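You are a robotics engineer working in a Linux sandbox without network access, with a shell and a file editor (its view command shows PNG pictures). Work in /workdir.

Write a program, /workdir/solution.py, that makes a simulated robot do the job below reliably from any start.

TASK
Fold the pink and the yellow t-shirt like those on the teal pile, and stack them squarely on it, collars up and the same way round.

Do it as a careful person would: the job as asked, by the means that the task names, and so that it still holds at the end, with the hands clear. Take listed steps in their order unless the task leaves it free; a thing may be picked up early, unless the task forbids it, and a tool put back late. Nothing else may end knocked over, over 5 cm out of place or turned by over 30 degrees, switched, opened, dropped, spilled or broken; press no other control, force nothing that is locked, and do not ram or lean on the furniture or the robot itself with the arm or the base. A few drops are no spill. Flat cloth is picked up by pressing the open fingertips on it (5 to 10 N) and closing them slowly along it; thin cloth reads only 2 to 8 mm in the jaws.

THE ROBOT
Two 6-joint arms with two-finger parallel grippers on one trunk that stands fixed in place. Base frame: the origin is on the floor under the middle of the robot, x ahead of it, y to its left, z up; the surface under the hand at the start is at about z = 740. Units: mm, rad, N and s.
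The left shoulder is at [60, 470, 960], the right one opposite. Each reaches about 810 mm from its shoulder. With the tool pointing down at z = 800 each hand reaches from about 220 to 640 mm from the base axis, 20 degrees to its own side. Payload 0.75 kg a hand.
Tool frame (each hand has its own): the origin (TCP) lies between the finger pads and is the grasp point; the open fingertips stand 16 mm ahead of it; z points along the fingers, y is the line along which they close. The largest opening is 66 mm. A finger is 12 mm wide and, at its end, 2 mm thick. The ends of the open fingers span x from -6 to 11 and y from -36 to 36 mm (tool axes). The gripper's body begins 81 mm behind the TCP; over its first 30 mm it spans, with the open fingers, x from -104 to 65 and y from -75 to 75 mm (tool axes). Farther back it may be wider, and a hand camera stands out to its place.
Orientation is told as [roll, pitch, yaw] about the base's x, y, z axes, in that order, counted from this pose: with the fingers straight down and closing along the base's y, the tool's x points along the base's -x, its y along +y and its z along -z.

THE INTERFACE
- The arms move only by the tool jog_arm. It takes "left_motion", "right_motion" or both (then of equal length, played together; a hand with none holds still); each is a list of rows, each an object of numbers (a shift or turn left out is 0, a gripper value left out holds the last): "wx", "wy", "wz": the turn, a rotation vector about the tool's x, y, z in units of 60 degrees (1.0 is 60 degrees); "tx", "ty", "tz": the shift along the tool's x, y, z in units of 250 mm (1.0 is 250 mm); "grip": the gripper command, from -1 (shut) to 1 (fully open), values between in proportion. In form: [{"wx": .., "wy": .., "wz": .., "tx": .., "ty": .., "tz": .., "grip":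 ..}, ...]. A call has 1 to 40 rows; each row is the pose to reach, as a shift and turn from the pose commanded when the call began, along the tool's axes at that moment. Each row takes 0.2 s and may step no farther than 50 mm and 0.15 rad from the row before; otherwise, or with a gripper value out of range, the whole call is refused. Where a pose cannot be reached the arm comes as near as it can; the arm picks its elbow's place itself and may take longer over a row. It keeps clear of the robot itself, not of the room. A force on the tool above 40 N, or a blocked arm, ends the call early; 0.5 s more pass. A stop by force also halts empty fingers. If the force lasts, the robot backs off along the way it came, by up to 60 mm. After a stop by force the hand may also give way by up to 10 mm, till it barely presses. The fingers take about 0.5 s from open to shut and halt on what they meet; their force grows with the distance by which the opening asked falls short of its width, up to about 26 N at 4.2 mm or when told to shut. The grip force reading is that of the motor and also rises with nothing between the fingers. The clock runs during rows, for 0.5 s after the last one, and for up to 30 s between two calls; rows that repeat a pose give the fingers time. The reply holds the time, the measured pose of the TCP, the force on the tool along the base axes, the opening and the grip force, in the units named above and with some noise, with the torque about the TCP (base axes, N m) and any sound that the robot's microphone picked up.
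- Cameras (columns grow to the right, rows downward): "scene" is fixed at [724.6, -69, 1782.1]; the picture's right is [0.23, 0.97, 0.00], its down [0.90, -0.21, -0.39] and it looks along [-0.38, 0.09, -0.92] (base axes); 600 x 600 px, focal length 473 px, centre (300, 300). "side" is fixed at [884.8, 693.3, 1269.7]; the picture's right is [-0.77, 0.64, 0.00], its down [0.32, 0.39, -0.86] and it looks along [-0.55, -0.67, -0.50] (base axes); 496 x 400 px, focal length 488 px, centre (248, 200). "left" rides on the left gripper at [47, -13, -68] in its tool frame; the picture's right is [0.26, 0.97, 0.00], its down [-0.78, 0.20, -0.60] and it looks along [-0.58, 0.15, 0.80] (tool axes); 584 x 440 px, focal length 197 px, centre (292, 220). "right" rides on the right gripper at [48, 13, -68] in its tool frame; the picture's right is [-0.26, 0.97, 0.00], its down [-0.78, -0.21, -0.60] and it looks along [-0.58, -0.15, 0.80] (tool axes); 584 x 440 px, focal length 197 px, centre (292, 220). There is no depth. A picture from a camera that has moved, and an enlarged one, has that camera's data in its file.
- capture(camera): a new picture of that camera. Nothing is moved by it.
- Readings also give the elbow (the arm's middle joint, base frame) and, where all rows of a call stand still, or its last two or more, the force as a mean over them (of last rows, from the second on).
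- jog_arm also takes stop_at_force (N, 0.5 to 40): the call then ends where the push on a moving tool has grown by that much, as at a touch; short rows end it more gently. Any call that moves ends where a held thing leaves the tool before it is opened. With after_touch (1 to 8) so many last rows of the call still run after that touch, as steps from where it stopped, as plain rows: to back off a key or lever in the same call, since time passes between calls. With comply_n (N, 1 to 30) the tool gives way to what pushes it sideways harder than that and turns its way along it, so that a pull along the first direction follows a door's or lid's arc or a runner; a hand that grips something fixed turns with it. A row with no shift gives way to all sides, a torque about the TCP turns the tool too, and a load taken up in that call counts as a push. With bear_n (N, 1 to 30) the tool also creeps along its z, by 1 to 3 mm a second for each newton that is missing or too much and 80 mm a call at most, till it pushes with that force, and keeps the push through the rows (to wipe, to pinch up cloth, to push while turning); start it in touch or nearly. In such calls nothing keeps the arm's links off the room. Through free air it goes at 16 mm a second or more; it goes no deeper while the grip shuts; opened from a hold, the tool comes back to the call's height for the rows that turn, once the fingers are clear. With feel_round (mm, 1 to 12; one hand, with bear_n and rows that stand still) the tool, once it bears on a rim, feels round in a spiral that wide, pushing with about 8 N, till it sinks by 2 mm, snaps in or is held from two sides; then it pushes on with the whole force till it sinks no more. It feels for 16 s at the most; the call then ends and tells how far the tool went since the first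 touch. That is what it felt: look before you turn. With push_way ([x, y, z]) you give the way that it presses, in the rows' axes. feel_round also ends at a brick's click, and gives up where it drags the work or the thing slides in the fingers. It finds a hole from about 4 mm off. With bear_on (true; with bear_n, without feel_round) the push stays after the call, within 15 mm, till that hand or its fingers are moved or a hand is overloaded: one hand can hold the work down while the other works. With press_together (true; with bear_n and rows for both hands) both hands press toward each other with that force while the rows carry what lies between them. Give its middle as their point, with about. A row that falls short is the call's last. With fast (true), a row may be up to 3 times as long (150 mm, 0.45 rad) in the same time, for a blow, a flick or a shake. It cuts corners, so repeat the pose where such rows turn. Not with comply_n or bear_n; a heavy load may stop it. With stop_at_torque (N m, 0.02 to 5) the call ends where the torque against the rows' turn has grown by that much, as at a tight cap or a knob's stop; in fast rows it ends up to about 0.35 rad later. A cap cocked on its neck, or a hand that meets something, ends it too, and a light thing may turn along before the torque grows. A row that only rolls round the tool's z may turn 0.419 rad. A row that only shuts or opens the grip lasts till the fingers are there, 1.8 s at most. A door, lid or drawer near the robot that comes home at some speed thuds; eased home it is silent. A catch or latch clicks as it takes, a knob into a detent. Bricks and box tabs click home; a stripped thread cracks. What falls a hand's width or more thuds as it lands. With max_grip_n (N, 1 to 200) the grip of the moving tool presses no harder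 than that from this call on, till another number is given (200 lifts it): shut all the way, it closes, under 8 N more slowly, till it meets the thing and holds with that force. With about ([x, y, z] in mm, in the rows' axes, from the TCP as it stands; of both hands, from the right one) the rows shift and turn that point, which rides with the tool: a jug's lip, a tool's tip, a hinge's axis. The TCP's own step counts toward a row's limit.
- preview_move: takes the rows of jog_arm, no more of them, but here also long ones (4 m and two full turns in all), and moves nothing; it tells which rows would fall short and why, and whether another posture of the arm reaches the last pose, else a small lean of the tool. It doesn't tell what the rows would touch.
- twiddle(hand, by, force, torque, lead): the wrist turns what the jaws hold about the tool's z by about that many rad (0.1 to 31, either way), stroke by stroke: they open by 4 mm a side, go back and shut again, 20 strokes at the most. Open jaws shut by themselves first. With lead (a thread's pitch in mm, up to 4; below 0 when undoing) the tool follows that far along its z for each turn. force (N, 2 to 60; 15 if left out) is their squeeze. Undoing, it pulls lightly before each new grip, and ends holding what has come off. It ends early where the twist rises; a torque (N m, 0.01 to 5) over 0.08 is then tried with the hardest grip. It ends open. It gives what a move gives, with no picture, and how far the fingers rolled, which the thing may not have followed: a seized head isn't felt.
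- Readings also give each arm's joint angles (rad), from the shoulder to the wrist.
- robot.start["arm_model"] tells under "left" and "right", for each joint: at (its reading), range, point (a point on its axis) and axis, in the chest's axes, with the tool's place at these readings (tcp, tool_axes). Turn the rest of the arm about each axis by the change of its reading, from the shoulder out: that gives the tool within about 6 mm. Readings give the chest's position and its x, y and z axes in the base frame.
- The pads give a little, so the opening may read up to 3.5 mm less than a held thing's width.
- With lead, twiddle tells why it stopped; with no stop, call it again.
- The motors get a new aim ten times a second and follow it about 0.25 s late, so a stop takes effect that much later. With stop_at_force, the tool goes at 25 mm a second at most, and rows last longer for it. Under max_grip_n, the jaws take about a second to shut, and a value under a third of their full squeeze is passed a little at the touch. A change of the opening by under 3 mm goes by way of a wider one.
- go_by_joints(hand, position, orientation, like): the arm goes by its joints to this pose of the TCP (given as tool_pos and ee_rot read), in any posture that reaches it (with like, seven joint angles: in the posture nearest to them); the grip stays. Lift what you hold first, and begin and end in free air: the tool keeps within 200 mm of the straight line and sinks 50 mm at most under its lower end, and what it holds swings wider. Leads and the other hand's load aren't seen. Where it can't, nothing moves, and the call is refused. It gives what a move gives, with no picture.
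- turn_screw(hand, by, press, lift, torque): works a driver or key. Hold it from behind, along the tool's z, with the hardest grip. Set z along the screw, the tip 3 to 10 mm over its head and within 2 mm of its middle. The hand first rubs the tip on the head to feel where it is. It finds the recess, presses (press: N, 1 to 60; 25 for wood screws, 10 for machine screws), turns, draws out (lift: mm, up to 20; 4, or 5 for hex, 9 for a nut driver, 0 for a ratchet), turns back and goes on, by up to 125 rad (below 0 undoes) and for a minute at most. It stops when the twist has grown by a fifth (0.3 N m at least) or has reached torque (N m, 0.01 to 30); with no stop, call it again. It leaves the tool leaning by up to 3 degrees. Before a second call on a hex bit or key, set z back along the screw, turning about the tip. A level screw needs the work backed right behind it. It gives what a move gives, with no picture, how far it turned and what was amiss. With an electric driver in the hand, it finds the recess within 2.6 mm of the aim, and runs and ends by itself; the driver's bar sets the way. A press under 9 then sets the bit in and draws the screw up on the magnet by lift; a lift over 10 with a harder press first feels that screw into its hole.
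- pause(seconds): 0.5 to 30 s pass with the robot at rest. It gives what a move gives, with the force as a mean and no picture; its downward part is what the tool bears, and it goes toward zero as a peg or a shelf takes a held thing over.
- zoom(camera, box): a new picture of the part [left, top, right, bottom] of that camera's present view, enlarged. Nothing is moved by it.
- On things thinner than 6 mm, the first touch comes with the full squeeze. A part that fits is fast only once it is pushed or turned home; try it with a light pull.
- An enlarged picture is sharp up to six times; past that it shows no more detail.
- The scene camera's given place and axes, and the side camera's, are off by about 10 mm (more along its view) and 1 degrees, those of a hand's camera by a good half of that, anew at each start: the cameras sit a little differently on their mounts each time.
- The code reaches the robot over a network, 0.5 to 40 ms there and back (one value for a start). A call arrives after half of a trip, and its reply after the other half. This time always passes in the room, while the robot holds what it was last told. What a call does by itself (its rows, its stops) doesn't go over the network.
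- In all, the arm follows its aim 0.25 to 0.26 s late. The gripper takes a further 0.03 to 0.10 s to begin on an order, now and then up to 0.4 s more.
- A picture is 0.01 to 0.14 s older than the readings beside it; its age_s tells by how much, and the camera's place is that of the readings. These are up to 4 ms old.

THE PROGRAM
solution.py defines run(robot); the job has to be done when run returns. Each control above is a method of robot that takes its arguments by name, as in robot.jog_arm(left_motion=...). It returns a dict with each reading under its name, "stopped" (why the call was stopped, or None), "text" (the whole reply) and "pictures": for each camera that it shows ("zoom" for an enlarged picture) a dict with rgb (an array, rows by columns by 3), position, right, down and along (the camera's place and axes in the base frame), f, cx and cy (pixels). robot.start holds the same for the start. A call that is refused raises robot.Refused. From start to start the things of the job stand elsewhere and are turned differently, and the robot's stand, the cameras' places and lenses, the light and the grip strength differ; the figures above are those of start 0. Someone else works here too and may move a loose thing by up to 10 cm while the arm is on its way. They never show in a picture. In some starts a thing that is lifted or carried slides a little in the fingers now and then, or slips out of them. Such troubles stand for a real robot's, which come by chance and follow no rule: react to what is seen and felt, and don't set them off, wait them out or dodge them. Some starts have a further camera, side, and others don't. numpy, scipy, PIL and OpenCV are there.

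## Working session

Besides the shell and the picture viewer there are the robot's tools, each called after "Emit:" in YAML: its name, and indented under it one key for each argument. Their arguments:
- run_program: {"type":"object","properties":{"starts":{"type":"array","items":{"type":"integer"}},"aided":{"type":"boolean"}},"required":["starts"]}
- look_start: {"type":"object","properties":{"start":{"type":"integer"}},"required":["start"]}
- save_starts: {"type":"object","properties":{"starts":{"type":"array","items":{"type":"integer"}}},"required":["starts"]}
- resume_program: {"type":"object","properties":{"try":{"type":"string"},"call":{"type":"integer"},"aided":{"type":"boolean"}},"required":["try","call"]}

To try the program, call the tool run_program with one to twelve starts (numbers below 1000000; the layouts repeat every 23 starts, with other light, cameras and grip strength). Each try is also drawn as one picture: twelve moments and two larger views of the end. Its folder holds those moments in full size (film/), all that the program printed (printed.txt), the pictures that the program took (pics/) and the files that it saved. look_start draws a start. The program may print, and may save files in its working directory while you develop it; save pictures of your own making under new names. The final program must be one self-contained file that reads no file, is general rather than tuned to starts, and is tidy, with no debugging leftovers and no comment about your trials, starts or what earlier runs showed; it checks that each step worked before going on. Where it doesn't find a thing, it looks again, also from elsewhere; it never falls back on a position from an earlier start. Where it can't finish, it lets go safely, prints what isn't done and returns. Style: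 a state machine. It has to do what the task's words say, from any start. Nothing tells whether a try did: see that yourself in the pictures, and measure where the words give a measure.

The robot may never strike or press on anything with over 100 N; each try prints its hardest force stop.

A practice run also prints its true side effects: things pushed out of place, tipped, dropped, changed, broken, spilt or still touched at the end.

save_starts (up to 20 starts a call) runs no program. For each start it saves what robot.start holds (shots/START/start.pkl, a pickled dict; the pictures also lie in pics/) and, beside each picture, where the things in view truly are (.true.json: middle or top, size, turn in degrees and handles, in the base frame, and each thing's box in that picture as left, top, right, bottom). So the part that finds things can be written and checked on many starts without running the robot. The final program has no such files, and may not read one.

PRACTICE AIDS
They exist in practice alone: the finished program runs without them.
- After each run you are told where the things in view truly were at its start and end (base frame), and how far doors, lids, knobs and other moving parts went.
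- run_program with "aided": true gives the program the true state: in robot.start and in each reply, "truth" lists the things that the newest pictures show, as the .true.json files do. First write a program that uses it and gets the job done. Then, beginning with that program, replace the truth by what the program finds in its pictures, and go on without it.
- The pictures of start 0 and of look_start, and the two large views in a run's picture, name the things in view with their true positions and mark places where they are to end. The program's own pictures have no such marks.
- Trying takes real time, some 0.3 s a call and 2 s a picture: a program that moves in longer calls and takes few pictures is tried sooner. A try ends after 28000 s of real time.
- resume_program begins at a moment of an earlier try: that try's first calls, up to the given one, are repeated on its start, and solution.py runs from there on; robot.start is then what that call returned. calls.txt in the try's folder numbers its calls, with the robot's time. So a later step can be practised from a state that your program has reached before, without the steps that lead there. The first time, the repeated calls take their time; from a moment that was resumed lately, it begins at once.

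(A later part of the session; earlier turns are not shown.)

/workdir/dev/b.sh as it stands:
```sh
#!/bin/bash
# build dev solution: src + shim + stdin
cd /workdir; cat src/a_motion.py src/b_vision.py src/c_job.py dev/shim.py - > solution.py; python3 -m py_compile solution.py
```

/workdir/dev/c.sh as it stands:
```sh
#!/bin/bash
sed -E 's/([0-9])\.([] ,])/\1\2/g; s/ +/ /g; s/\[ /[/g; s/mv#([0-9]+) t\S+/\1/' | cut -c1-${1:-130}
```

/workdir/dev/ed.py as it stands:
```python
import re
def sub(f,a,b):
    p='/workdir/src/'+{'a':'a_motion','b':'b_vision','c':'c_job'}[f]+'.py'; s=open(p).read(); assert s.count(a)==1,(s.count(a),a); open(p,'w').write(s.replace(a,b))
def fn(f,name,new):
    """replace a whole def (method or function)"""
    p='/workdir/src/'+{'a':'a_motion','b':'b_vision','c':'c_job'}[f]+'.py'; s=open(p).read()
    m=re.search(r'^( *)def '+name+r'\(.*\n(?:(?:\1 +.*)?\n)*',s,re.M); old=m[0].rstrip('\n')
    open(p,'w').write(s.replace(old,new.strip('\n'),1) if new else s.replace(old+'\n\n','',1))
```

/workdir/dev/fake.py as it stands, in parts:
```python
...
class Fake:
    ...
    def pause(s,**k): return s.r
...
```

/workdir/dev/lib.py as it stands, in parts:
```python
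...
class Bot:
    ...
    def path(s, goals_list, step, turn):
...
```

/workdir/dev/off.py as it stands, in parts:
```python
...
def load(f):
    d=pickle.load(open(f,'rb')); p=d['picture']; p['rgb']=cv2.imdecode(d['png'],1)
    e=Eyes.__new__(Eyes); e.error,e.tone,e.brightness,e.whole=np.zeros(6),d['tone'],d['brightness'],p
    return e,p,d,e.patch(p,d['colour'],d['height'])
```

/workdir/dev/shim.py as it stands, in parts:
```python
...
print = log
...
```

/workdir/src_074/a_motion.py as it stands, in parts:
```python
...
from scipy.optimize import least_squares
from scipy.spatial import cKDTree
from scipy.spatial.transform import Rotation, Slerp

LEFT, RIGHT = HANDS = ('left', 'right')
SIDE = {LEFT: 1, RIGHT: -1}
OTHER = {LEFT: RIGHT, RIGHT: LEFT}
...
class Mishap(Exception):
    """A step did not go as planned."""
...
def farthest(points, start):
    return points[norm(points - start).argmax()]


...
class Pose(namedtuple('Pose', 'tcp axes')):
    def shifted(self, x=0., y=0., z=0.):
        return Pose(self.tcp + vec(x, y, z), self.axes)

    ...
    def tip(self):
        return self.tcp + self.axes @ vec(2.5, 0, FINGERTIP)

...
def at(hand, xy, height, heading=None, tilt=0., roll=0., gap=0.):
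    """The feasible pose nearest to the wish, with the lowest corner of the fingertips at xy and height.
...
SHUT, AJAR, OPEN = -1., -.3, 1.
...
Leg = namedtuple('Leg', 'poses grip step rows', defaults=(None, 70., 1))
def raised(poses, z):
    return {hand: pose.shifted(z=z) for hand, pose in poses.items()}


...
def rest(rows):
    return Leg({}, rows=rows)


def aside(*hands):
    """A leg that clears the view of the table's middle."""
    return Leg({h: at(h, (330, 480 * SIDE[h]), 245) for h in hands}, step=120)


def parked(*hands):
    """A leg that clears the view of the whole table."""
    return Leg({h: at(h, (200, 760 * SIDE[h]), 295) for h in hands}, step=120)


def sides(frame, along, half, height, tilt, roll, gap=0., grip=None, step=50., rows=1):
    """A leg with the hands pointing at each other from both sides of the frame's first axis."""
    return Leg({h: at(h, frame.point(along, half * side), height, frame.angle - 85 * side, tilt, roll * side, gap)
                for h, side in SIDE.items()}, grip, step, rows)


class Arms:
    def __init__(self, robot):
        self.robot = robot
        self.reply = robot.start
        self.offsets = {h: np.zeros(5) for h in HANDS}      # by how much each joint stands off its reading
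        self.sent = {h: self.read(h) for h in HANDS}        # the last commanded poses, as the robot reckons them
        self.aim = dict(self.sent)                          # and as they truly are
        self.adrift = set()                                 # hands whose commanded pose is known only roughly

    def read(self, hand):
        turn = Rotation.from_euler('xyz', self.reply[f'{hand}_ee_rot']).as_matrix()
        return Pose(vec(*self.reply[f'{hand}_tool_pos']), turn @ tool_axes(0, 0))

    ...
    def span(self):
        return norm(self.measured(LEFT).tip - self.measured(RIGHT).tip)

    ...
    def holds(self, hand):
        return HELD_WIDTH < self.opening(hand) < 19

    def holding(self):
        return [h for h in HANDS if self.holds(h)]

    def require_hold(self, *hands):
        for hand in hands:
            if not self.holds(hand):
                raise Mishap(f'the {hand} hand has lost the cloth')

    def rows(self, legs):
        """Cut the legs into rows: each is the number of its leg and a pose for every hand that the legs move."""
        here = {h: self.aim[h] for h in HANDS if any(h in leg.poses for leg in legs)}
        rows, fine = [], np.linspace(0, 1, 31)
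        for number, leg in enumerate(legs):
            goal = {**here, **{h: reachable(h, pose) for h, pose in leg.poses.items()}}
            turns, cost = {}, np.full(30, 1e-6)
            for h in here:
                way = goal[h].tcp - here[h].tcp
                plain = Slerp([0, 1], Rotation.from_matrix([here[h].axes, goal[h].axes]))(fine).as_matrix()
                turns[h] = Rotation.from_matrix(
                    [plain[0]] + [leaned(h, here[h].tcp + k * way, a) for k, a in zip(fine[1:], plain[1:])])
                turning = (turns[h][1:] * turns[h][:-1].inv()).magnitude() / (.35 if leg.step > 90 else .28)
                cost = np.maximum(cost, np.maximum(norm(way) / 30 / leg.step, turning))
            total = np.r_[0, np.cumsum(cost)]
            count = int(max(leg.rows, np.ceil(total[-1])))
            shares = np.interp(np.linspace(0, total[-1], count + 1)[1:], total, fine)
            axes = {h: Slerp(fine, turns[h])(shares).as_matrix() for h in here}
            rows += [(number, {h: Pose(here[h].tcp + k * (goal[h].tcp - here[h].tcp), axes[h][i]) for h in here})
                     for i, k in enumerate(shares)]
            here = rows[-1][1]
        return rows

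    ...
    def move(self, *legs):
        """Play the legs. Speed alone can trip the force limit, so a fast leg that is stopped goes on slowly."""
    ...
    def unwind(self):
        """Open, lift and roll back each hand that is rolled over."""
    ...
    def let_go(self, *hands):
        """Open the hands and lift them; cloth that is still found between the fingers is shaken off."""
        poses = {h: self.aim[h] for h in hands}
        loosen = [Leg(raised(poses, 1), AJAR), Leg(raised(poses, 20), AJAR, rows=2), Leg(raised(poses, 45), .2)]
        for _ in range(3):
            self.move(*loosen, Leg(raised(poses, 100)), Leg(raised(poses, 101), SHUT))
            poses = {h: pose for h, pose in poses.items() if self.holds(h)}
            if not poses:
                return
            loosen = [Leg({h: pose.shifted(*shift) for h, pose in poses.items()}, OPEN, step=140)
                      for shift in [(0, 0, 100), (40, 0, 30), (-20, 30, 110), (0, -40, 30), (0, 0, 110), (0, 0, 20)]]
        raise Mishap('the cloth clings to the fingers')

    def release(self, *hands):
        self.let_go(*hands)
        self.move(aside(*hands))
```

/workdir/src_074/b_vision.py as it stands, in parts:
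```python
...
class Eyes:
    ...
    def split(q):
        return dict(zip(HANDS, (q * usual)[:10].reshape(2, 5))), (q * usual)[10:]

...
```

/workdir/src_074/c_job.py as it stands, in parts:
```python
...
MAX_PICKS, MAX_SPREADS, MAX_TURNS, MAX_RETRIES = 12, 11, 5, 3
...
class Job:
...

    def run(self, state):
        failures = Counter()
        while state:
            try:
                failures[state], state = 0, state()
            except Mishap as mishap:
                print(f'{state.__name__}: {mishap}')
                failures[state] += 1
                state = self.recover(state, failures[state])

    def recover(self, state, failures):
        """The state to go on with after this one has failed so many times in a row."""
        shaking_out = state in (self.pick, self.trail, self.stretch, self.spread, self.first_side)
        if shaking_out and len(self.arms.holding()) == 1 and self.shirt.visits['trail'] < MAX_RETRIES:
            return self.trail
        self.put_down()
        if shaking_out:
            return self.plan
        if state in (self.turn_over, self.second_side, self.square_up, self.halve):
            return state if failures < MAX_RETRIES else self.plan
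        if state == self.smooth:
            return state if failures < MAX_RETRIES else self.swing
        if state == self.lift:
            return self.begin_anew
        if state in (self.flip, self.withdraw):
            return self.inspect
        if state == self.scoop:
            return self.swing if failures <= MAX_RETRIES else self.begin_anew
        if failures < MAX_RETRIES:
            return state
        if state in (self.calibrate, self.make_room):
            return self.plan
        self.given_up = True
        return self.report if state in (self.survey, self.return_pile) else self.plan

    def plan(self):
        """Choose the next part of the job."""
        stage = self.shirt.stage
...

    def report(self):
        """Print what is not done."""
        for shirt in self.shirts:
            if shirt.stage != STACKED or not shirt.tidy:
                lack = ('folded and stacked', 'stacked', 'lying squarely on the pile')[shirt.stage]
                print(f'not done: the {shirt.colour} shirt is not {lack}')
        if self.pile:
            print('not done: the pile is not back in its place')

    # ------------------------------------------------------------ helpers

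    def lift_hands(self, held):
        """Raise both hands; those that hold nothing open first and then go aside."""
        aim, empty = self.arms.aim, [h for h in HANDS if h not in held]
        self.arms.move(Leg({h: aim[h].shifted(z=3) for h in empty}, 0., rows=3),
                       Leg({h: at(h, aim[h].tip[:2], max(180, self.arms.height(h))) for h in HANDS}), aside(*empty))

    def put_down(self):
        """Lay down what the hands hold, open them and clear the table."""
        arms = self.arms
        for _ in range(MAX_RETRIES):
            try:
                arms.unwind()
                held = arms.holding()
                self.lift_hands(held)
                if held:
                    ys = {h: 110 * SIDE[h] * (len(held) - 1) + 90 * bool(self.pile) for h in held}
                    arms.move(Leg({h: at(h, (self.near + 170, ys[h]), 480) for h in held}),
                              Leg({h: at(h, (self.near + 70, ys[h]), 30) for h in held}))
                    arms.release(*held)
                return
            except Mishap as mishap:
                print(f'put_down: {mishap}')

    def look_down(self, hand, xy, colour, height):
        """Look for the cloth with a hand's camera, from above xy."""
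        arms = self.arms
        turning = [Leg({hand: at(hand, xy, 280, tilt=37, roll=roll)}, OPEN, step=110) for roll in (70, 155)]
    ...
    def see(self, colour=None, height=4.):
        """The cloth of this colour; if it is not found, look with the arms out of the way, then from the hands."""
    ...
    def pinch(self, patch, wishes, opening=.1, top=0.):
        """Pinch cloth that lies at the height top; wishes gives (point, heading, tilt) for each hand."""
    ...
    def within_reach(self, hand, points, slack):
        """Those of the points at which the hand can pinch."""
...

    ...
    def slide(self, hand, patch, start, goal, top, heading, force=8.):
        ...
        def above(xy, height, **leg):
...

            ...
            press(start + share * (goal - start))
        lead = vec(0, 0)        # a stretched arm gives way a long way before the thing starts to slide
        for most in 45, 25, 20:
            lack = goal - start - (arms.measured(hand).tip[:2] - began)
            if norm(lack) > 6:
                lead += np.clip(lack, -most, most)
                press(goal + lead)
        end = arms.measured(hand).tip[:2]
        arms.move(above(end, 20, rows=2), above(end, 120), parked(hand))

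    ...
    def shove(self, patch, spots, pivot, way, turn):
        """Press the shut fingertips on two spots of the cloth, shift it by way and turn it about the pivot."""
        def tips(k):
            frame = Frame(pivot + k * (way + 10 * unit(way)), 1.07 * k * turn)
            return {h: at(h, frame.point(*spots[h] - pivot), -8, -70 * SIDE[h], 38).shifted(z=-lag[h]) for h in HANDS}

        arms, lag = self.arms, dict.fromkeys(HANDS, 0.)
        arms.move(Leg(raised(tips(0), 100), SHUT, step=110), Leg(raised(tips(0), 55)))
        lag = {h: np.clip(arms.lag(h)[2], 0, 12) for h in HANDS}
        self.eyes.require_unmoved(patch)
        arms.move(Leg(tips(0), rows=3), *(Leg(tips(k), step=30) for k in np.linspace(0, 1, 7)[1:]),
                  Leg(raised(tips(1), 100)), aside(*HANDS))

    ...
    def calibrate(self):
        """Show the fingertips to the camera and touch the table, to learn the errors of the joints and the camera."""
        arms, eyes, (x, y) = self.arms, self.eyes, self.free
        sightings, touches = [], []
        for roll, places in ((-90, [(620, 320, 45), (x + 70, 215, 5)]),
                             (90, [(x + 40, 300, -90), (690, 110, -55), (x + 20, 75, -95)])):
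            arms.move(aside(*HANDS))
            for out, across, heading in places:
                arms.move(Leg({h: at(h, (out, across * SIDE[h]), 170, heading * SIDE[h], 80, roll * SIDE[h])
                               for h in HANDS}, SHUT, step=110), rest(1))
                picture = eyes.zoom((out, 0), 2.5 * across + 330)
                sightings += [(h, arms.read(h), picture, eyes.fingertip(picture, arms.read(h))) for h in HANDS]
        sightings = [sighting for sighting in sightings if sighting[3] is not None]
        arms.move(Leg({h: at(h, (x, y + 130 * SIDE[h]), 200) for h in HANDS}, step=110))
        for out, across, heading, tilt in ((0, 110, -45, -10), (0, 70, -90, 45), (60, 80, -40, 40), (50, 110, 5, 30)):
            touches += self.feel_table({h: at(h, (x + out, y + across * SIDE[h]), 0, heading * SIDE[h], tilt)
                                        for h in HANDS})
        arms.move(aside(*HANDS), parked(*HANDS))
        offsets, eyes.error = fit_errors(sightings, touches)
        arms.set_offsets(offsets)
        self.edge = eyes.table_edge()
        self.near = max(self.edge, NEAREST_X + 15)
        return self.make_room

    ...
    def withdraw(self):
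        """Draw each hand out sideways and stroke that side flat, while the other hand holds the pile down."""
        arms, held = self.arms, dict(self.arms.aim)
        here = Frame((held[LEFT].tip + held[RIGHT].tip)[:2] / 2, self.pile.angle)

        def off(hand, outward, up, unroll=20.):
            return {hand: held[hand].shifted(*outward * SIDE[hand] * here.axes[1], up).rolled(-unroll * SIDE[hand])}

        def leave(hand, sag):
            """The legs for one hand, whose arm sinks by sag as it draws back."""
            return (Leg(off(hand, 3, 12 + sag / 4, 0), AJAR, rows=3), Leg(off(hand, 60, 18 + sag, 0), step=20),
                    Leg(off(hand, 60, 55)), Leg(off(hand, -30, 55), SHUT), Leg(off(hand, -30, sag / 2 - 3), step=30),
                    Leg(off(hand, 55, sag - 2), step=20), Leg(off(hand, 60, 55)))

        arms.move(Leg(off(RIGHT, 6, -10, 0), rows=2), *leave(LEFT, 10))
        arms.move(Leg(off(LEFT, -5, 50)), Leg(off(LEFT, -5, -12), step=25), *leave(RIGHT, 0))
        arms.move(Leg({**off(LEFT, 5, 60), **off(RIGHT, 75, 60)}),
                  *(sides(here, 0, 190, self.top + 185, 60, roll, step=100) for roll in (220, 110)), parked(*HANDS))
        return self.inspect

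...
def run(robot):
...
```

```bash
cd /workdir && cat > /tmp/e.py <<'EOF'
import sys; sys.path.insert(0,'dev')
from ed import *
sub('a','''        self.adrift = set()                                 # hands whose commanded pose is known only roughly
''','''        self.adrift = set()                                 # hands whose commanded pose is known only roughly
        self.snagged = None                                 # the hand on whose fingertip cloth is caught
''')
sub('a','''    def rows(self, legs):''','''    def require_empty(self, *hands):
        for hand in hands:
            if self.holds(hand):
                self.snagged = hand
                raise Mishap(f'cloth is caught on the {hand} hand')

    def rows(self, legs):''')
sub('a','''        raise Mishap('the cloth clings to the fingers')
''','''        self.require_empty(*poses)

    def leave(self, *legs):
        """Play the legs, and shut the hands on the last one to tell whether cloth has come along."""
        self.move(*legs[:-1], legs[-1]._replace(grip=SHUT), rest(2))
        self.require_empty(*legs[-1].poses)
''')
sub('c',"arms.move(above(end, 20, rows=2), above(end, 120), parked(hand))","arms.leave(above(end, 20, rows=2), above(end, 120), parked(hand))")
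sub('c','''        arms.move(Leg(tips(0), rows=3), *(Leg(tips(k), step=30) for k in np.linspace(0, 1, 7)[1:]),
                  Leg(raised(tips(1), 100)), aside(*HANDS))''','''        arms.leave(Leg(tips(0), rows=3), *(Leg(tips(k), step=30) for k in np.linspace(0, 1, 7)[1:]),
                   Leg(raised(tips(1), 100)), aside(*HANDS))''')
sub('c','''        arms.move(aside(*HANDS))
        after = self.see(height=12)''','''        arms.leave(aside(*HANDS))
        after = self.see(height=12)''')
sub('c','''        arms.move(Leg({**off(LEFT, 5, 60), **off(RIGHT, 75, 60)}),
                  *(sides''','''        arms.leave(Leg({**off(LEFT, 5, 60), **off(RIGHT, 75, 60)}),
                   *(sides''')
sub('c',"def leave(hand, sag):","def draw_out(hand, sag):")
sub('c',"*leave(LEFT, 10)","*draw_out(LEFT, 10)")
sub('c',"*leave(RIGHT, 0)","*draw_out(RIGHT, 0)")
fn('c','lift_hands','''
    def lift_hands(self, held):
        """Raise both hands; those that hold nothing open first and then go aside."""
        arms, empty = self.arms, [h for h in HANDS if h not in held]
        arms.leave(Leg({h: arms.aim[h].shifted(z=3) for h in empty}, 0., rows=3),
                   Leg({h: at(h, arms.aim[h].tip[:2], max(180, arms.height(h))) for h in HANDS}), aside(*empty))
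''')
fn('c','put_down','''
    def put_down(self):
        """Lay down what the hands hold, open them and clear the table."""
        arms = self.arms
        for _ in range(MAX_RETRIES):
            try:
                arms.unwind()
                if arms.snagged:
                    return
                held = arms.holding()
                self.lift_hands(held)
                if held:
                    ys = {h: 110 * SIDE[h] * (len(held) - 1) + 90 * bool(self.pile) for h in held}
                    arms.move(Leg({h: at(h, (self.near + 170, ys[h]), 480) for h in held}),
                              Leg({h: at(h, (self.near + 70, ys[h]), 30) for h in held}))
                    arms.release(*held)
                return
            except Mishap as mishap:
                print(f'put_down: {mishap}')
''')
fn('c','trail','''
    def take_far_end(self, hand):
        """Hang the shirt from this hand, trail it on the table and pinch its far end with the other."""
        arms, other, side = self.arms, OTHER[hand], SIDE[hand]
        x, y = np.clip(self.edge + 130, 370, 545), -110 * side
        way, height = (np.interp(x, [450, 545], [570, 530]), 35) if hand == self.shirt.hand else (470, 100)
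        self.lift_hands([hand])
        arms.move(Leg({hand: at(hand, (x - 30, y + 250 * side), 530)}, step=90), Leg({hand: at(hand, (x, y), 525)}),
                  rest(4), Leg({hand: at(hand, (x, y + 70 * side), 445)}, step=50),
                  Leg({hand: at(hand, (max(x, self.edge + 130), y + way * side), height, -45 * side, 20)}, step=60))
        arms.require_hold(hand)
        patch = self.see(height=8)
        outline = self.within_reach(other, patch.edges, 15)
        if not len(outline):
            raise Mishap('the trailing end is out of reach')
        self.pinch(patch, {other: (farthest(outline, arms.aim[hand].tip[:2]),)}, .15)

    def trail(self):
        """Get a second hold on the shirt, as far as may be from the first."""
        shirt, held = self.shirt, self.arms.holding()
        shirt.visits['trail'] += 1
        if not held or shirt.visits['trail'] > MAX_RETRIES:
            raise Mishap('no good hold was found')
        self.take_far_end(held[0])
        shirt.keeper, shirt.at_hem, shirt.shift = OTHER[held[0]], None, 0.
        return self.stretch

    def pull_free(self):
        """Hold the shirt with one hand and pull the snagged one out of it, turned now this way and now that."""
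        def apart(span, **leg):
            postures = {hand: posture, other: (-60 * SIDE[other], 70)}
            return Leg({h: at(h, (self.near / 2 + 350, SIDE[h] * span / 2), 360, *postures[h]) for h in HANDS}, **leg)

        def grip(opening):
            arms.move(Leg({hand: arms.aim[hand].shifted(z=1)}, opening))

        arms, hand, other = self.arms, self.arms.snagged, OTHER[self.arms.snagged]
        grip(SHUT)
        if arms.holding() == [hand]:
            self.take_far_end(hand)
        slack = min(400, max(240, arms.span() - 20))
        for posture in (0, 0, 90), (0, 0, -90), (0, 0, 0), (-60 * SIDE[hand], 70):
            if len(arms.holding()) < 2:
                break
            arms.move(Leg(raised(arms.aim, 60)), apart(slack))
            grip(OPEN)
            for asked in np.arange(slack + 40, 720, 40):
                arms.move(apart(asked, step=30))
                if asked - arms.span() > 85:
                    break
            arms.move(apart(slack))
            grip(SHUT)
        arms.require_empty(hand)
        arms.snagged = None
        self.put_down()
        return self.pull_free if arms.snagged else self.begin_anew
''')
fn('c','recover','''
    def recover(self, state, failures):
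        """The state to go on with after this one has failed so many times in a row."""
        arms, shaking_out = self.arms, state in (self.pick, self.trail, self.stretch, self.spread, self.first_side)
        if shaking_out and len(arms.holding()) == 1 and not arms.snagged and self.shirt.visits['trail'] < MAX_RETRIES:
            return self.trail
        self.put_down()
        if arms.snagged:
            return self.pull_free if failures <= MAX_RETRIES else self.give_up
        if shaking_out:
            return self.plan
        if state in (self.turn_over, self.second_side, self.square_up, self.halve):
            return state if failures < MAX_RETRIES else self.plan
        if state == self.smooth:
            return state if failures < MAX_RETRIES else self.swing
        if state == self.scoop:
            return self.swing if failures <= MAX_RETRIES else self.begin_anew
        if state == self.lift:
            return self.begin_anew
        if state in (self.flip, self.withdraw):
            return self.inspect
        if failures < MAX_RETRIES:
            return state
        if state in (self.calibrate, self.make_room):
            return self.plan
        return self.report if state in (self.survey, self.return_pile) else self.give_up
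''')
sub('c','''    def report(self):''','''    def give_up(self):
        """Let go, and only put the pile back."""
        again, self.given_up, self.arms.snagged = self.given_up, True, None
        self.put_down()
        return self.report if again or self.arms.snagged else self.plan

    def report(self):''')
sub('c','''            self.given_up = True
            return self.plan
        patch = self.see(height=8)''','''            return self.give_up
        patch = self.see(height=8)''')
sub('c','''            print('not done: the pile is not back in its place')
''','''            print('not done: the pile is not back in its place')
        if self.arms.snagged:
            print(f'not done: cloth is still caught on the {self.arms.snagged} hand')
''')
EOF
python3 /tmp/e.py; awk 'length>120' src/*.py; cat > dev/h_x.py <<'EOF'
def SETUP(job): return 'smooth'
def STOP(job,name): return name=='stretch'
EOF
dev/b.sh < dev/h_x.py
```

```text
(no output)
```

Emit:
resume_program:
  try: "074_start227"
  call: 172

```text
start 227: the program ran to its end; ended at 277 s after 41 calls; force stops 0; side effects: pink shirt is still touched; picture: runs/077_start227/film.png
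truly, at the start (base frame, mm): pink t-shirt middle [625.0, 449.0, 766.0], its own corners (two of the hem, then the upper outer ends) [[644.0, 444.0, 741.0], [605.0, 498.0, 741.0], [581.0, 533.0, 745.0], [697.0, 380.0, 741.0]], the middle of its top edge [616.0, 563.0, 741.0], 24% lying open; yellow t-shirt middle [601.0, -428.0, 766.0], its own corners (two of the hem, then the upper outer ends) [[586.0, -416.0, 741.0], [599.0, -482.0, 741.0], [608.0, -523.0, 745.0], [563.0, -337.0, 741.0]], the middle of its top edge [563.0, -537.0, 741.0], 24% lying open
truly, at the end (base frame, mm): pink t-shirt middle [575.0, 231.0, 758.0], its own corners (two of the hem, then the upper outer ends) [[554.0, 46.0, 741.0], [464.0, 149.0, 748.0], [581.0, 402.0, 777.0], [596.0, 64.0, 769.0]], the middle of its top edge [530.0, 316.0, 763.0], 34% lying open; yellow t-shirt middle [599.0, -518.0, 760.0], its own corners (two of the hem, then the upper outer ends) [[571.0, -501.0, 742.0], [600.0, -574.0, 741.0], [609.0, -615.0, 746.0], [562.0, -411.0, 741.0]], the middle of its top edge [566.0, -627.0, 742.0], 25% lying open; laundry basket middle [970.0, 550.0, 775.0], turned -85.0 degrees
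```

```bash
cd /workdir && cat runs/077_start227/log.txt | dev/c.sh 100
```

```text
STATE smooth call 176 t 0
 179 l:[325 511 55] e[4 -4 3] Fz2 w65.8 r:[327 -476 239] e[-3 4 -6] Fz-4 w42.9 
smooth: the pink cloth has been moved
 181 l:[326 478 237] e[-4 -1 -8] Fz-6 w1.1 r:[328 -477 241] e[-1 3 -4] Fz-2 w0.0 
put_down: cloth is caught on the left hand
STATE pull_free call 181 t 223.2
 182 l:[326 478 237] e[-3 -1 -9] Fz-6 w1.1 r:[328 -477 241] e[-1 3 -4] Fz-2 w0.0 
 183 l:[327 478 238] e[-3 -1 -8] Fz-6 w1.1 r:[329 -477 241] e[-1 3 -4] Fz-0 w0.0 
 184 l:[579 408 35] e[-4 -6 -3] Fz2 w1.1 r:[329 -478 242] e[-1 2 -4] Fz-0 w0.0 
 pinch {'right': array([520, 10])}
 187 l:[580 409 35] e[-4 -5 -3] Fz3 w1.1 r:[522 25 45] e[-0 -2 -2] Fz2 w38.2 
 188 l:[580 409 35] e[-3 -5 -3] Fz3 w1.1 r:[521 31 6] e[6 10 21] Fz10 w4.3 
 189 l:[571 179 357] e[-3 -2 -3] Fz-10 w1.0 r:[576 -179 351] e[1 1 -17] Fz-5 w3.8 
 190 l:[572 180 359] e[-2 -1 -2] Fz-11 w65.8 r:[575 -178 352] e[0 1 -16] Fz-5 w3.8 
 191 l:[575 197 352] e[1 -4 -8] Fz-1 w65.8 r:[578 -196 358] e[3 4 -10] Fz0 w3.8 
 192 l:[574 214 346] e[-0 -8 -14] Fz-7 w65.8 r:[577 -214 358] e[2 5 -10] Fz1 w3.8 
 193 l:[574 230 347] e[-0 -12 -13] Fz3 w65.7 r:[574 -228 357] e[-1 11 -10] Fz0 w3.8 
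 194 l:[570 239 346] e[-3 -22 -14] Fz2 w66.0 r:[570 -240 358] e[-5 19 -10] Fz1 w3.8 
 195 l:[566 248 347] e[-7 -33 -13] Fz-4 w65.9 r:[567 -250 359] e[-8 29 -9] Fz0 w3.8 
 196 l:[577 297 350] e[4 -5 -10] Fz10 w65.8 r:[578 -298 358] e[3 1 -9] Fz-0 w3.7 
 197 l:[576 320 350] e[2 -2 -9] Fz1 w65.8 r:[577 -319 359] e[2 1 -9] Fz-2 w3.7 
 198 l:[576 340 350] e[2 -1 -10] Fz-7 w65.8 r:[576 -339 359] e[0 0 -9] Fz-3 w3.7 
 199 l:[570 178 358] e[-3 -4 -2] Fz-10 w65.8 r:[573 -180 363] e[-2 -1 -4] Fz-5 w3.7 
 200 l:[572 178 360] e[-2 -4 -1] Fz-1 w0.0 r:[575 -181 364] e[-1 -1 -4] Fz-2 w3.7 
 201 l:[330 479 245] e[0 -1 0] Fz0 w0.0 r:[583 -178 370] e[1 -2 -3] Fz-9 w3.7 
 202 l:[330 479 245] e[-0 -1 0] Fz1 w0.0 r:[527 6 34] e[3 -1 2] Fz3 w3.7 
 203 l:[330 479 245] e[-0 -1 0] Fz0 w0.0 r:[526 5 116] e[2 -2 -17] Fz-3 w0.1 
 204 l:[329 479 245] e[-0 -1 0] Fz0 w0.0 r:[334 -476 244] e[4 4 -1] Fz2 w0.1 
STATE begin_anew call 204 t 260.4
STATE plan call 204 t 260.4
STATE pick call 204 t 260.4
 pinch {'left': array([482, 8])}
 207 l:[495 10 45] e[2 2 0] Fz2 w45.8 r:[332 -477 243] e[2 3 -2] Fz1 w0.1 
 209 l:[498 10 5] e[13 -5 21] Fz13 w7.2 r:[332 -477 243] e[2 3 -2] Fz0 w0.1 
STATE trail call 209 t 264.7
 210 l:[491 11 167] e[2 2 -15] Fz-1 w7.3 r:[331 -477 243] e[1 3 -2] Fz1 w0.1 
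 211 l:[579 409 37] e[-4 -5 -1] Fz1 w7.0 r:[331 -477 243] e[1 3 -2] Fz0 w0.1 
 pinch {'right': array([544, 32])}
 214 l:[580 409 37] e[-3 -5 -1] Fz2 w7.0 r:[546 49 49] e[2 -1 1] Fz3 w38.1 
 215 l:[580 409 37] e[-3 -5 -1] Fz2 w7.0 r:[541 55 7] e[7 12 23] Fz8 w3.5 
STATE stretch call 215 t 277.0
END 277.0
```

```bash
cd /workdir && cat > /tmp/e.py <<'EOF'
import sys; sys.path.insert(0,'dev')
from ed import *
sub('a','''    def require_empty(self, *hands):
''','''    def require_empty(self, *hands):
        if any(map(self.holds, hands)):     # the fingers may still be closing
            self.reply = self.robot.pause(seconds=1)
''')
sub('a',"legs[-1]._replace(grip=SHUT), rest(2))","legs[-1]._replace(grip=SHUT))")
EOF
python3 /tmp/e.py; cat src/a_motion.py src/b_vision.py src/c_job.py > /tmp/all.py; python3 - <<'EOF'
import ast,re,collections
s=open('/tmp/all.py').read(); t=ast.parse(s)
w=collections.Counter(re.findall(r'\w+',s))
for n in ast.walk(t):
    if isinstance(n,(ast.FunctionDef,ast.ClassDef)) and w[n.name]<2: print('unused def',n.name)
    if isinstance(n,ast.Name) and isinstance(n.ctx,ast.Store) and w[n.id]<2: print('unused',n.id)
    if isinstance(n,ast.Attribute) and isinstance(n.ctx,ast.Store) and len(re.findall(r'\.'+n.attr+r'\b',s))<2: print('unused attr',n.attr)
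    if isinstance(n,ast.FunctionDef):
        loads={m.id for m in ast.walk(n) if isinstance(m,ast.Name) and isinstance(m.ctx,ast.Load)}
        st={m.id for m in ast.walk(n) if isinstance(m,ast.Name) and isinstance(m.ctx,ast.Store)}|{a.arg for a in n.args.args}
        if st-loads-{'_','self'}: print(n.name,st-loads-{'_','self'})
        if n.args.defaults: print('  ',n.name,[a.arg for a in n.args.args[-len(n.args.defaults):]],len(re.findall(r'\b'+n.name+r'\(',s))-1,end=';')
    if isinstance(n,(ast.Import,ast.ImportFrom)):
        for a in n.names:
            if w[a.asname or a.name]<2: print('unused import',a.name)
EOF
grep -n "sides(.*rows" /tmp/all.py; grep -n '#' /tmp/all.py | grep -v '\-\-\-' | cut -c1-170 | sed -E 's/ +/ /g' | head -40
```

```text
unused import cKDTree
   wrap ['period'] 4;   forearm ['slack'] 3;   feasible ['slack'] 5;   tool_axes ['roll'] 4;   overreach ['height'] 9;   crossing ['height'] 7;   at ['heading', 'tilt', 'roll', 'gap'] 26;   sides ['gap', 'grip', 'step', 'rows'] 10;   shifted ['x', 'y', 'z'] 13;   inside ['jaw'] 5;   corner ['among'] 7;   extent ['band'] 7;   look ['height'] 3;   see ['colour', 'height'] 21;   pinch ['opening', 'top'] 5;   pinch_both ['opening'] 3;   lay ['end_height'] 2;   fold_over ['outward'] 3;   slide ['force'] 4;   misfit ['points'] 4;   both ['step'] 4;   off ['unroll'] 12;252:def sides(frame, along, half, height, tilt, roll, gap=0., grip=None, step=50., rows=1):
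262: self.offsets = {h: np.zeros(5) for h in HANDS} # by how much each joint stands off its reading
263: self.sent = {h: self.read(h) for h in HANDS} # the last commanded poses, as the robot reckons them
264: self.aim = dict(self.sent) # and as they truly are
265: self.adrift = set() # hands whose commanded pose is known only roughly
266: self.snagged = None # the hand on whose fingertip cloth is caught
315: if any(map(self.holds, hands)): # the fingers may still be closing
463:SIDE_LINES = [seam((427, 0), (427, 155), (210, 158)), # hem and side seam
464: seam((45, 145), (25, 100), (15, 72), (9, 62), (0, 52), (6, 40), (12, 10))] # shoulder and collar
556: self.printed = np.zeros_like(coloured) # where it shows the white print
557: self.creases = 0. # the share of it that lies in the shadow of creases
592: shrink = (self.colour == 'teal') * (PILE_HEIGHT - 8) / (self.camera[2] - TABLE_Z) # its sides show as well
679: self.whole = None # its last whole picture
680: self.tone, self.brightness = vec(0, 0), 0. # how it shows the bare table
716: strength = strength * np.interp(view[..., 1], [240, 252], [1, 2]) # glare washes colours out
723: dark = view.max(-1) < np.where(yellow < -.1, .8, .45) * self.brightness # the arms are black and grey
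786:NEAREST_X = 260. # nearer than this the hands would meet the robot's stand
787:STRIP_WIDTH = 178. # of a shirt with both sides folded in; it settles a little wider
789:SCOOP_DEPTH = 48. # how far from its open end a folded shirt is taken
791:PATIENCE = 1500. # seconds after which no shirt is begun anew
805: self.hand = None # the hand on whose side it is shaken out
806: self.keeper = None # the hand that took hold of it last
807: self.at_hem = None # the hand at a hem corner, once the other has the shoulder above it
808: self.shift = 0. # how far to the left it is laid down next
809: self.span = 0. # distance between the hands with the cloth taut
810: self.collar = 0. # direction in which the collar lies
811: self.box = None # its outline once it is folded
823: self.edge = self.near = 0. # x of the table's edge, and of the nearest place to work at
824: self.free = None # a bare place on the table
825: self.home = self.pile = None # the pile's own place, and its frame while it is away from there
981: if patch.outline[:, 0].min() < self.edge + 10: # what is dark beside it is the floor, which hides nothing
1088: lead = vec(0, 0) # a stretched arm gives way a long way before the thing starts to slidegrep: warning: stray \ before -
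grep: warning: stray \ before -
```

```bash
cd /workdir && for d in runs/074*; do echo -n "${d: -3} "; grep '^  pile' $d/log.txt | dev/c.sh | sed 's/pile//' | tr -d '\n'; echo; done; ls shots | tr '\n' ' '; python3 - <<'EOF'
import json,glob,re
for d in sorted(glob.glob('shots/*'),key=lambda d:int(d.split('/')[1])%23):
    S=set()
    for f in glob.glob(d+'/**/*.true.json',recursive=True):
        T=json.load(open(f)); T=T.get('things',T) if isinstance(T,dict) else T
        S|={tuple(round(v) for v in t['centre']) for t in T if 'teal' in t['name']}
    if S: print(int(d.split('/')[1])%23,*sorted(S,key=lambda c:-c[2]),end=' ; ')
EOF
```

```text
213   [607 -443] 1.3  [422 -186] 2.7  [420 -195] 11.1  [607 -440] 7.2
215   [547 -404] -1.5  [427 -189] 1.7  [431 -188] 7.0  [549 -399] 6.3
217   [596 -546] 4.7  [426 -174] 2.9  [421 -173] 9.6  [591 -542] 11.6
218   [636 -391] 0.9  [437 -188] -2.5  [437 -191] -0.3  [628 -385] -0.2
220   [638 -403] 1.7  [425 -190] -0.8  [422 -192] -0.8  [634 -394] -3.9
223   [588 -346] 0.6  [430 -189] 3.1  [424 -196] 3.6  [574 -349] 1.9
225   [786 -436] 1.8  [448 -189] 2.5  [440 -192] 3.2  [762 -424] -2.6  [771 -430] -4.2
227 
228   [750 -486] 0.7  [414 -188] 3.9  [414 -189] 8.4  [742 -472] 7.6
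229   [559 -592] 0.7  [424 -183] 3.1  [428 -185] 8.8  [571 -582] 8.3
233   [854 -390] 0.3  [763 -395] 1.1  [499 -144] 0.9  [496 -137] -1.1  [770 -378] -3.8  [841 -372] -4.2
234   [841 -335] 0.8  [761 -347] -0.5  [495 -152] -3.3  [500 -143] -3.7  [765 -329] -5.0  [838 -315] 0.0
0 1 10 11 12 13 14 15 16 17 18 19 2 20 21 22 23 24 3 4 46 5 6 7 8 9 
```

```bash
cd /workdir && find shots/22 -type f | head; python3 - <<'EOF'
import json,glob,re,os
for k in range(23):
    S=set()
    for root,_,fs in os.walk(f'shots/{k}'):
      for f in fs:
        if f.endswith('true.json'):
            T=json.load(open(root+'/'+f)); T=T.get('things',T) if isinstance(T,dict) else T
            S|={t['name'] for t in T}
    if k in(0,22,13): print(k,S)
EOF
grep -h 'true' runs/0[56]*/log.txt | head -20 | cut -c1-150
```

```text
shots/22/start.pkl
shots/22/pics/000_scene.png
shots/22/pics/000_left.json
shots/22/pics/000_left.png
shots/22/pics/000_side.true.json
shots/22/pics/000_scene.json
shots/22/pics/000_scene.true.json
shots/22/pics/000_right.true.json
shots/22/pics/000_right.png
shots/22/pics/000_left.true.json
0 {'pink t-shirt', 'yellow t-shirt'}
13 {'pink t-shirt', 'yellow t-shirt'}
22 {'pink t-shirt', 'yellow t-shirt'}
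  true  y[ 401. -186.   51.]top70
  true  y[ 379. -174.   52.]top82
  true  y[ 432. -190.   53.]top78
  true  p[ 426. -197.   74.]top98 y[ 432. -189.   50.]top73
  true end y[ 603. -458.   38.]top85 t[ 556. -379.   31.] t[ 560. -368.   10.]
  true  y[ 429. -189.   56.]top87
  true  p[ 426. -197.   78.]top110 y[ 429. -189.   54.]top81
  true  y[ 362. -143.   43.]top98
  true  y[ 406. -186.   55.]top83
  true  p[ 429. -197.   71.]top107 y[ 431. -188.   51.]top79 t[ 428. -195.   31.] t[ 441. -198.   10.]
  true  p[ 467. -219.   70.]top113 y[ 464. -210.   51.]top77 t[ 460. -216.   31.] t[ 472. -219.   10.]
  true  p[ 600. -297.   70.]top113 y[ 597. -288.   51.]top77 t[ 593. -293.   31.] t[ 605. -296.   10.]
  true  p[ 748. -394.   70.]top113 y[ 745. -385.   51.]top77 t[ 741. -390.   31.] t[ 753. -391.   10.]
  true  p[ 748. -394.   70.]top114 y[ 745. -385.   51.]top77 t[ 741. -390.   31.] t[ 753. -391.   10.]
  true  p[ 761. -408.   70.]top115 y[ 756. -399.   51.]top76 t[ 751. -403.   31.] t[ 763. -404.   10.]
  true end p[ 758. -409.   74.]top108 y[ 755. -399.   52.]top76 t[ 751. -403.   31.] t[ 763. -404.   10.]
  true  y[ 418. -183.   57.]top81
  true  p[ 414. -188.   77.]top104 y[ 418. -183.   54.]top73
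  true end p[ 636. -379.   75.]top102 y[ 639. -372.   53.]top74 t[ 640. -373.   31.] t[ 660. -371.   10.]
  true  y[ 412. -179.   54.]top73
```

```bash
cd /workdir && cat > /tmp/e.py <<'EOF'
import sys; sys.path.insert(0,'dev')
from ed import *
sub('a',"from scipy.spatial import cKDTree\n","")
sub('a',"grip=None, step=50., rows=1):","grip=None, step=50.):")
sub('a',"in SIDE.items()}, grip, step, rows)","in SIDE.items()}, grip, step)")
sub('c','''    def run(self, state):
        failures = Counter()''','''    def run(self, state):
        """Run the states. A ValueError comes of a picture in which there is nothing to measure."""
        failures = Counter()''')
sub('c','''            except Mishap as mishap:
                print(f'{state.__name__}: {mishap}')''','''            except (Mishap, ValueError, self.arms.robot.Refused) as mishap:
                print(f'{state.__name__}: {mishap}')''')
EOF
python3 /tmp/e.py; timeout 550 dev/smoke.sh 2>&1 | cut -c1-260; cat src/a_motion.py src/b_vision.py src/c_job.py > solution.py; python3 -c "import solution"; cp solution.py plain_078.py
```

```text
fold 1: survey turn_over first_side second_side square_up halve smooth 
smoke 1: survey plan pick trail stretch spread turn_over 
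spread: no side of the shirt was found
trail: the trailing end is out of reach
end 3: survey fetch_pile set_aside swing plan bring scoop lift flip withdraw inspect unstack begin_anew return_pile pick trail 
trail: the trailing end is out of reach
end 1: survey fetch_pile set_aside swing plan bring scoop lift flip withdraw inspect unstack begin_anew return_pile pick trail 
trail: the trailing end is out of reach
```

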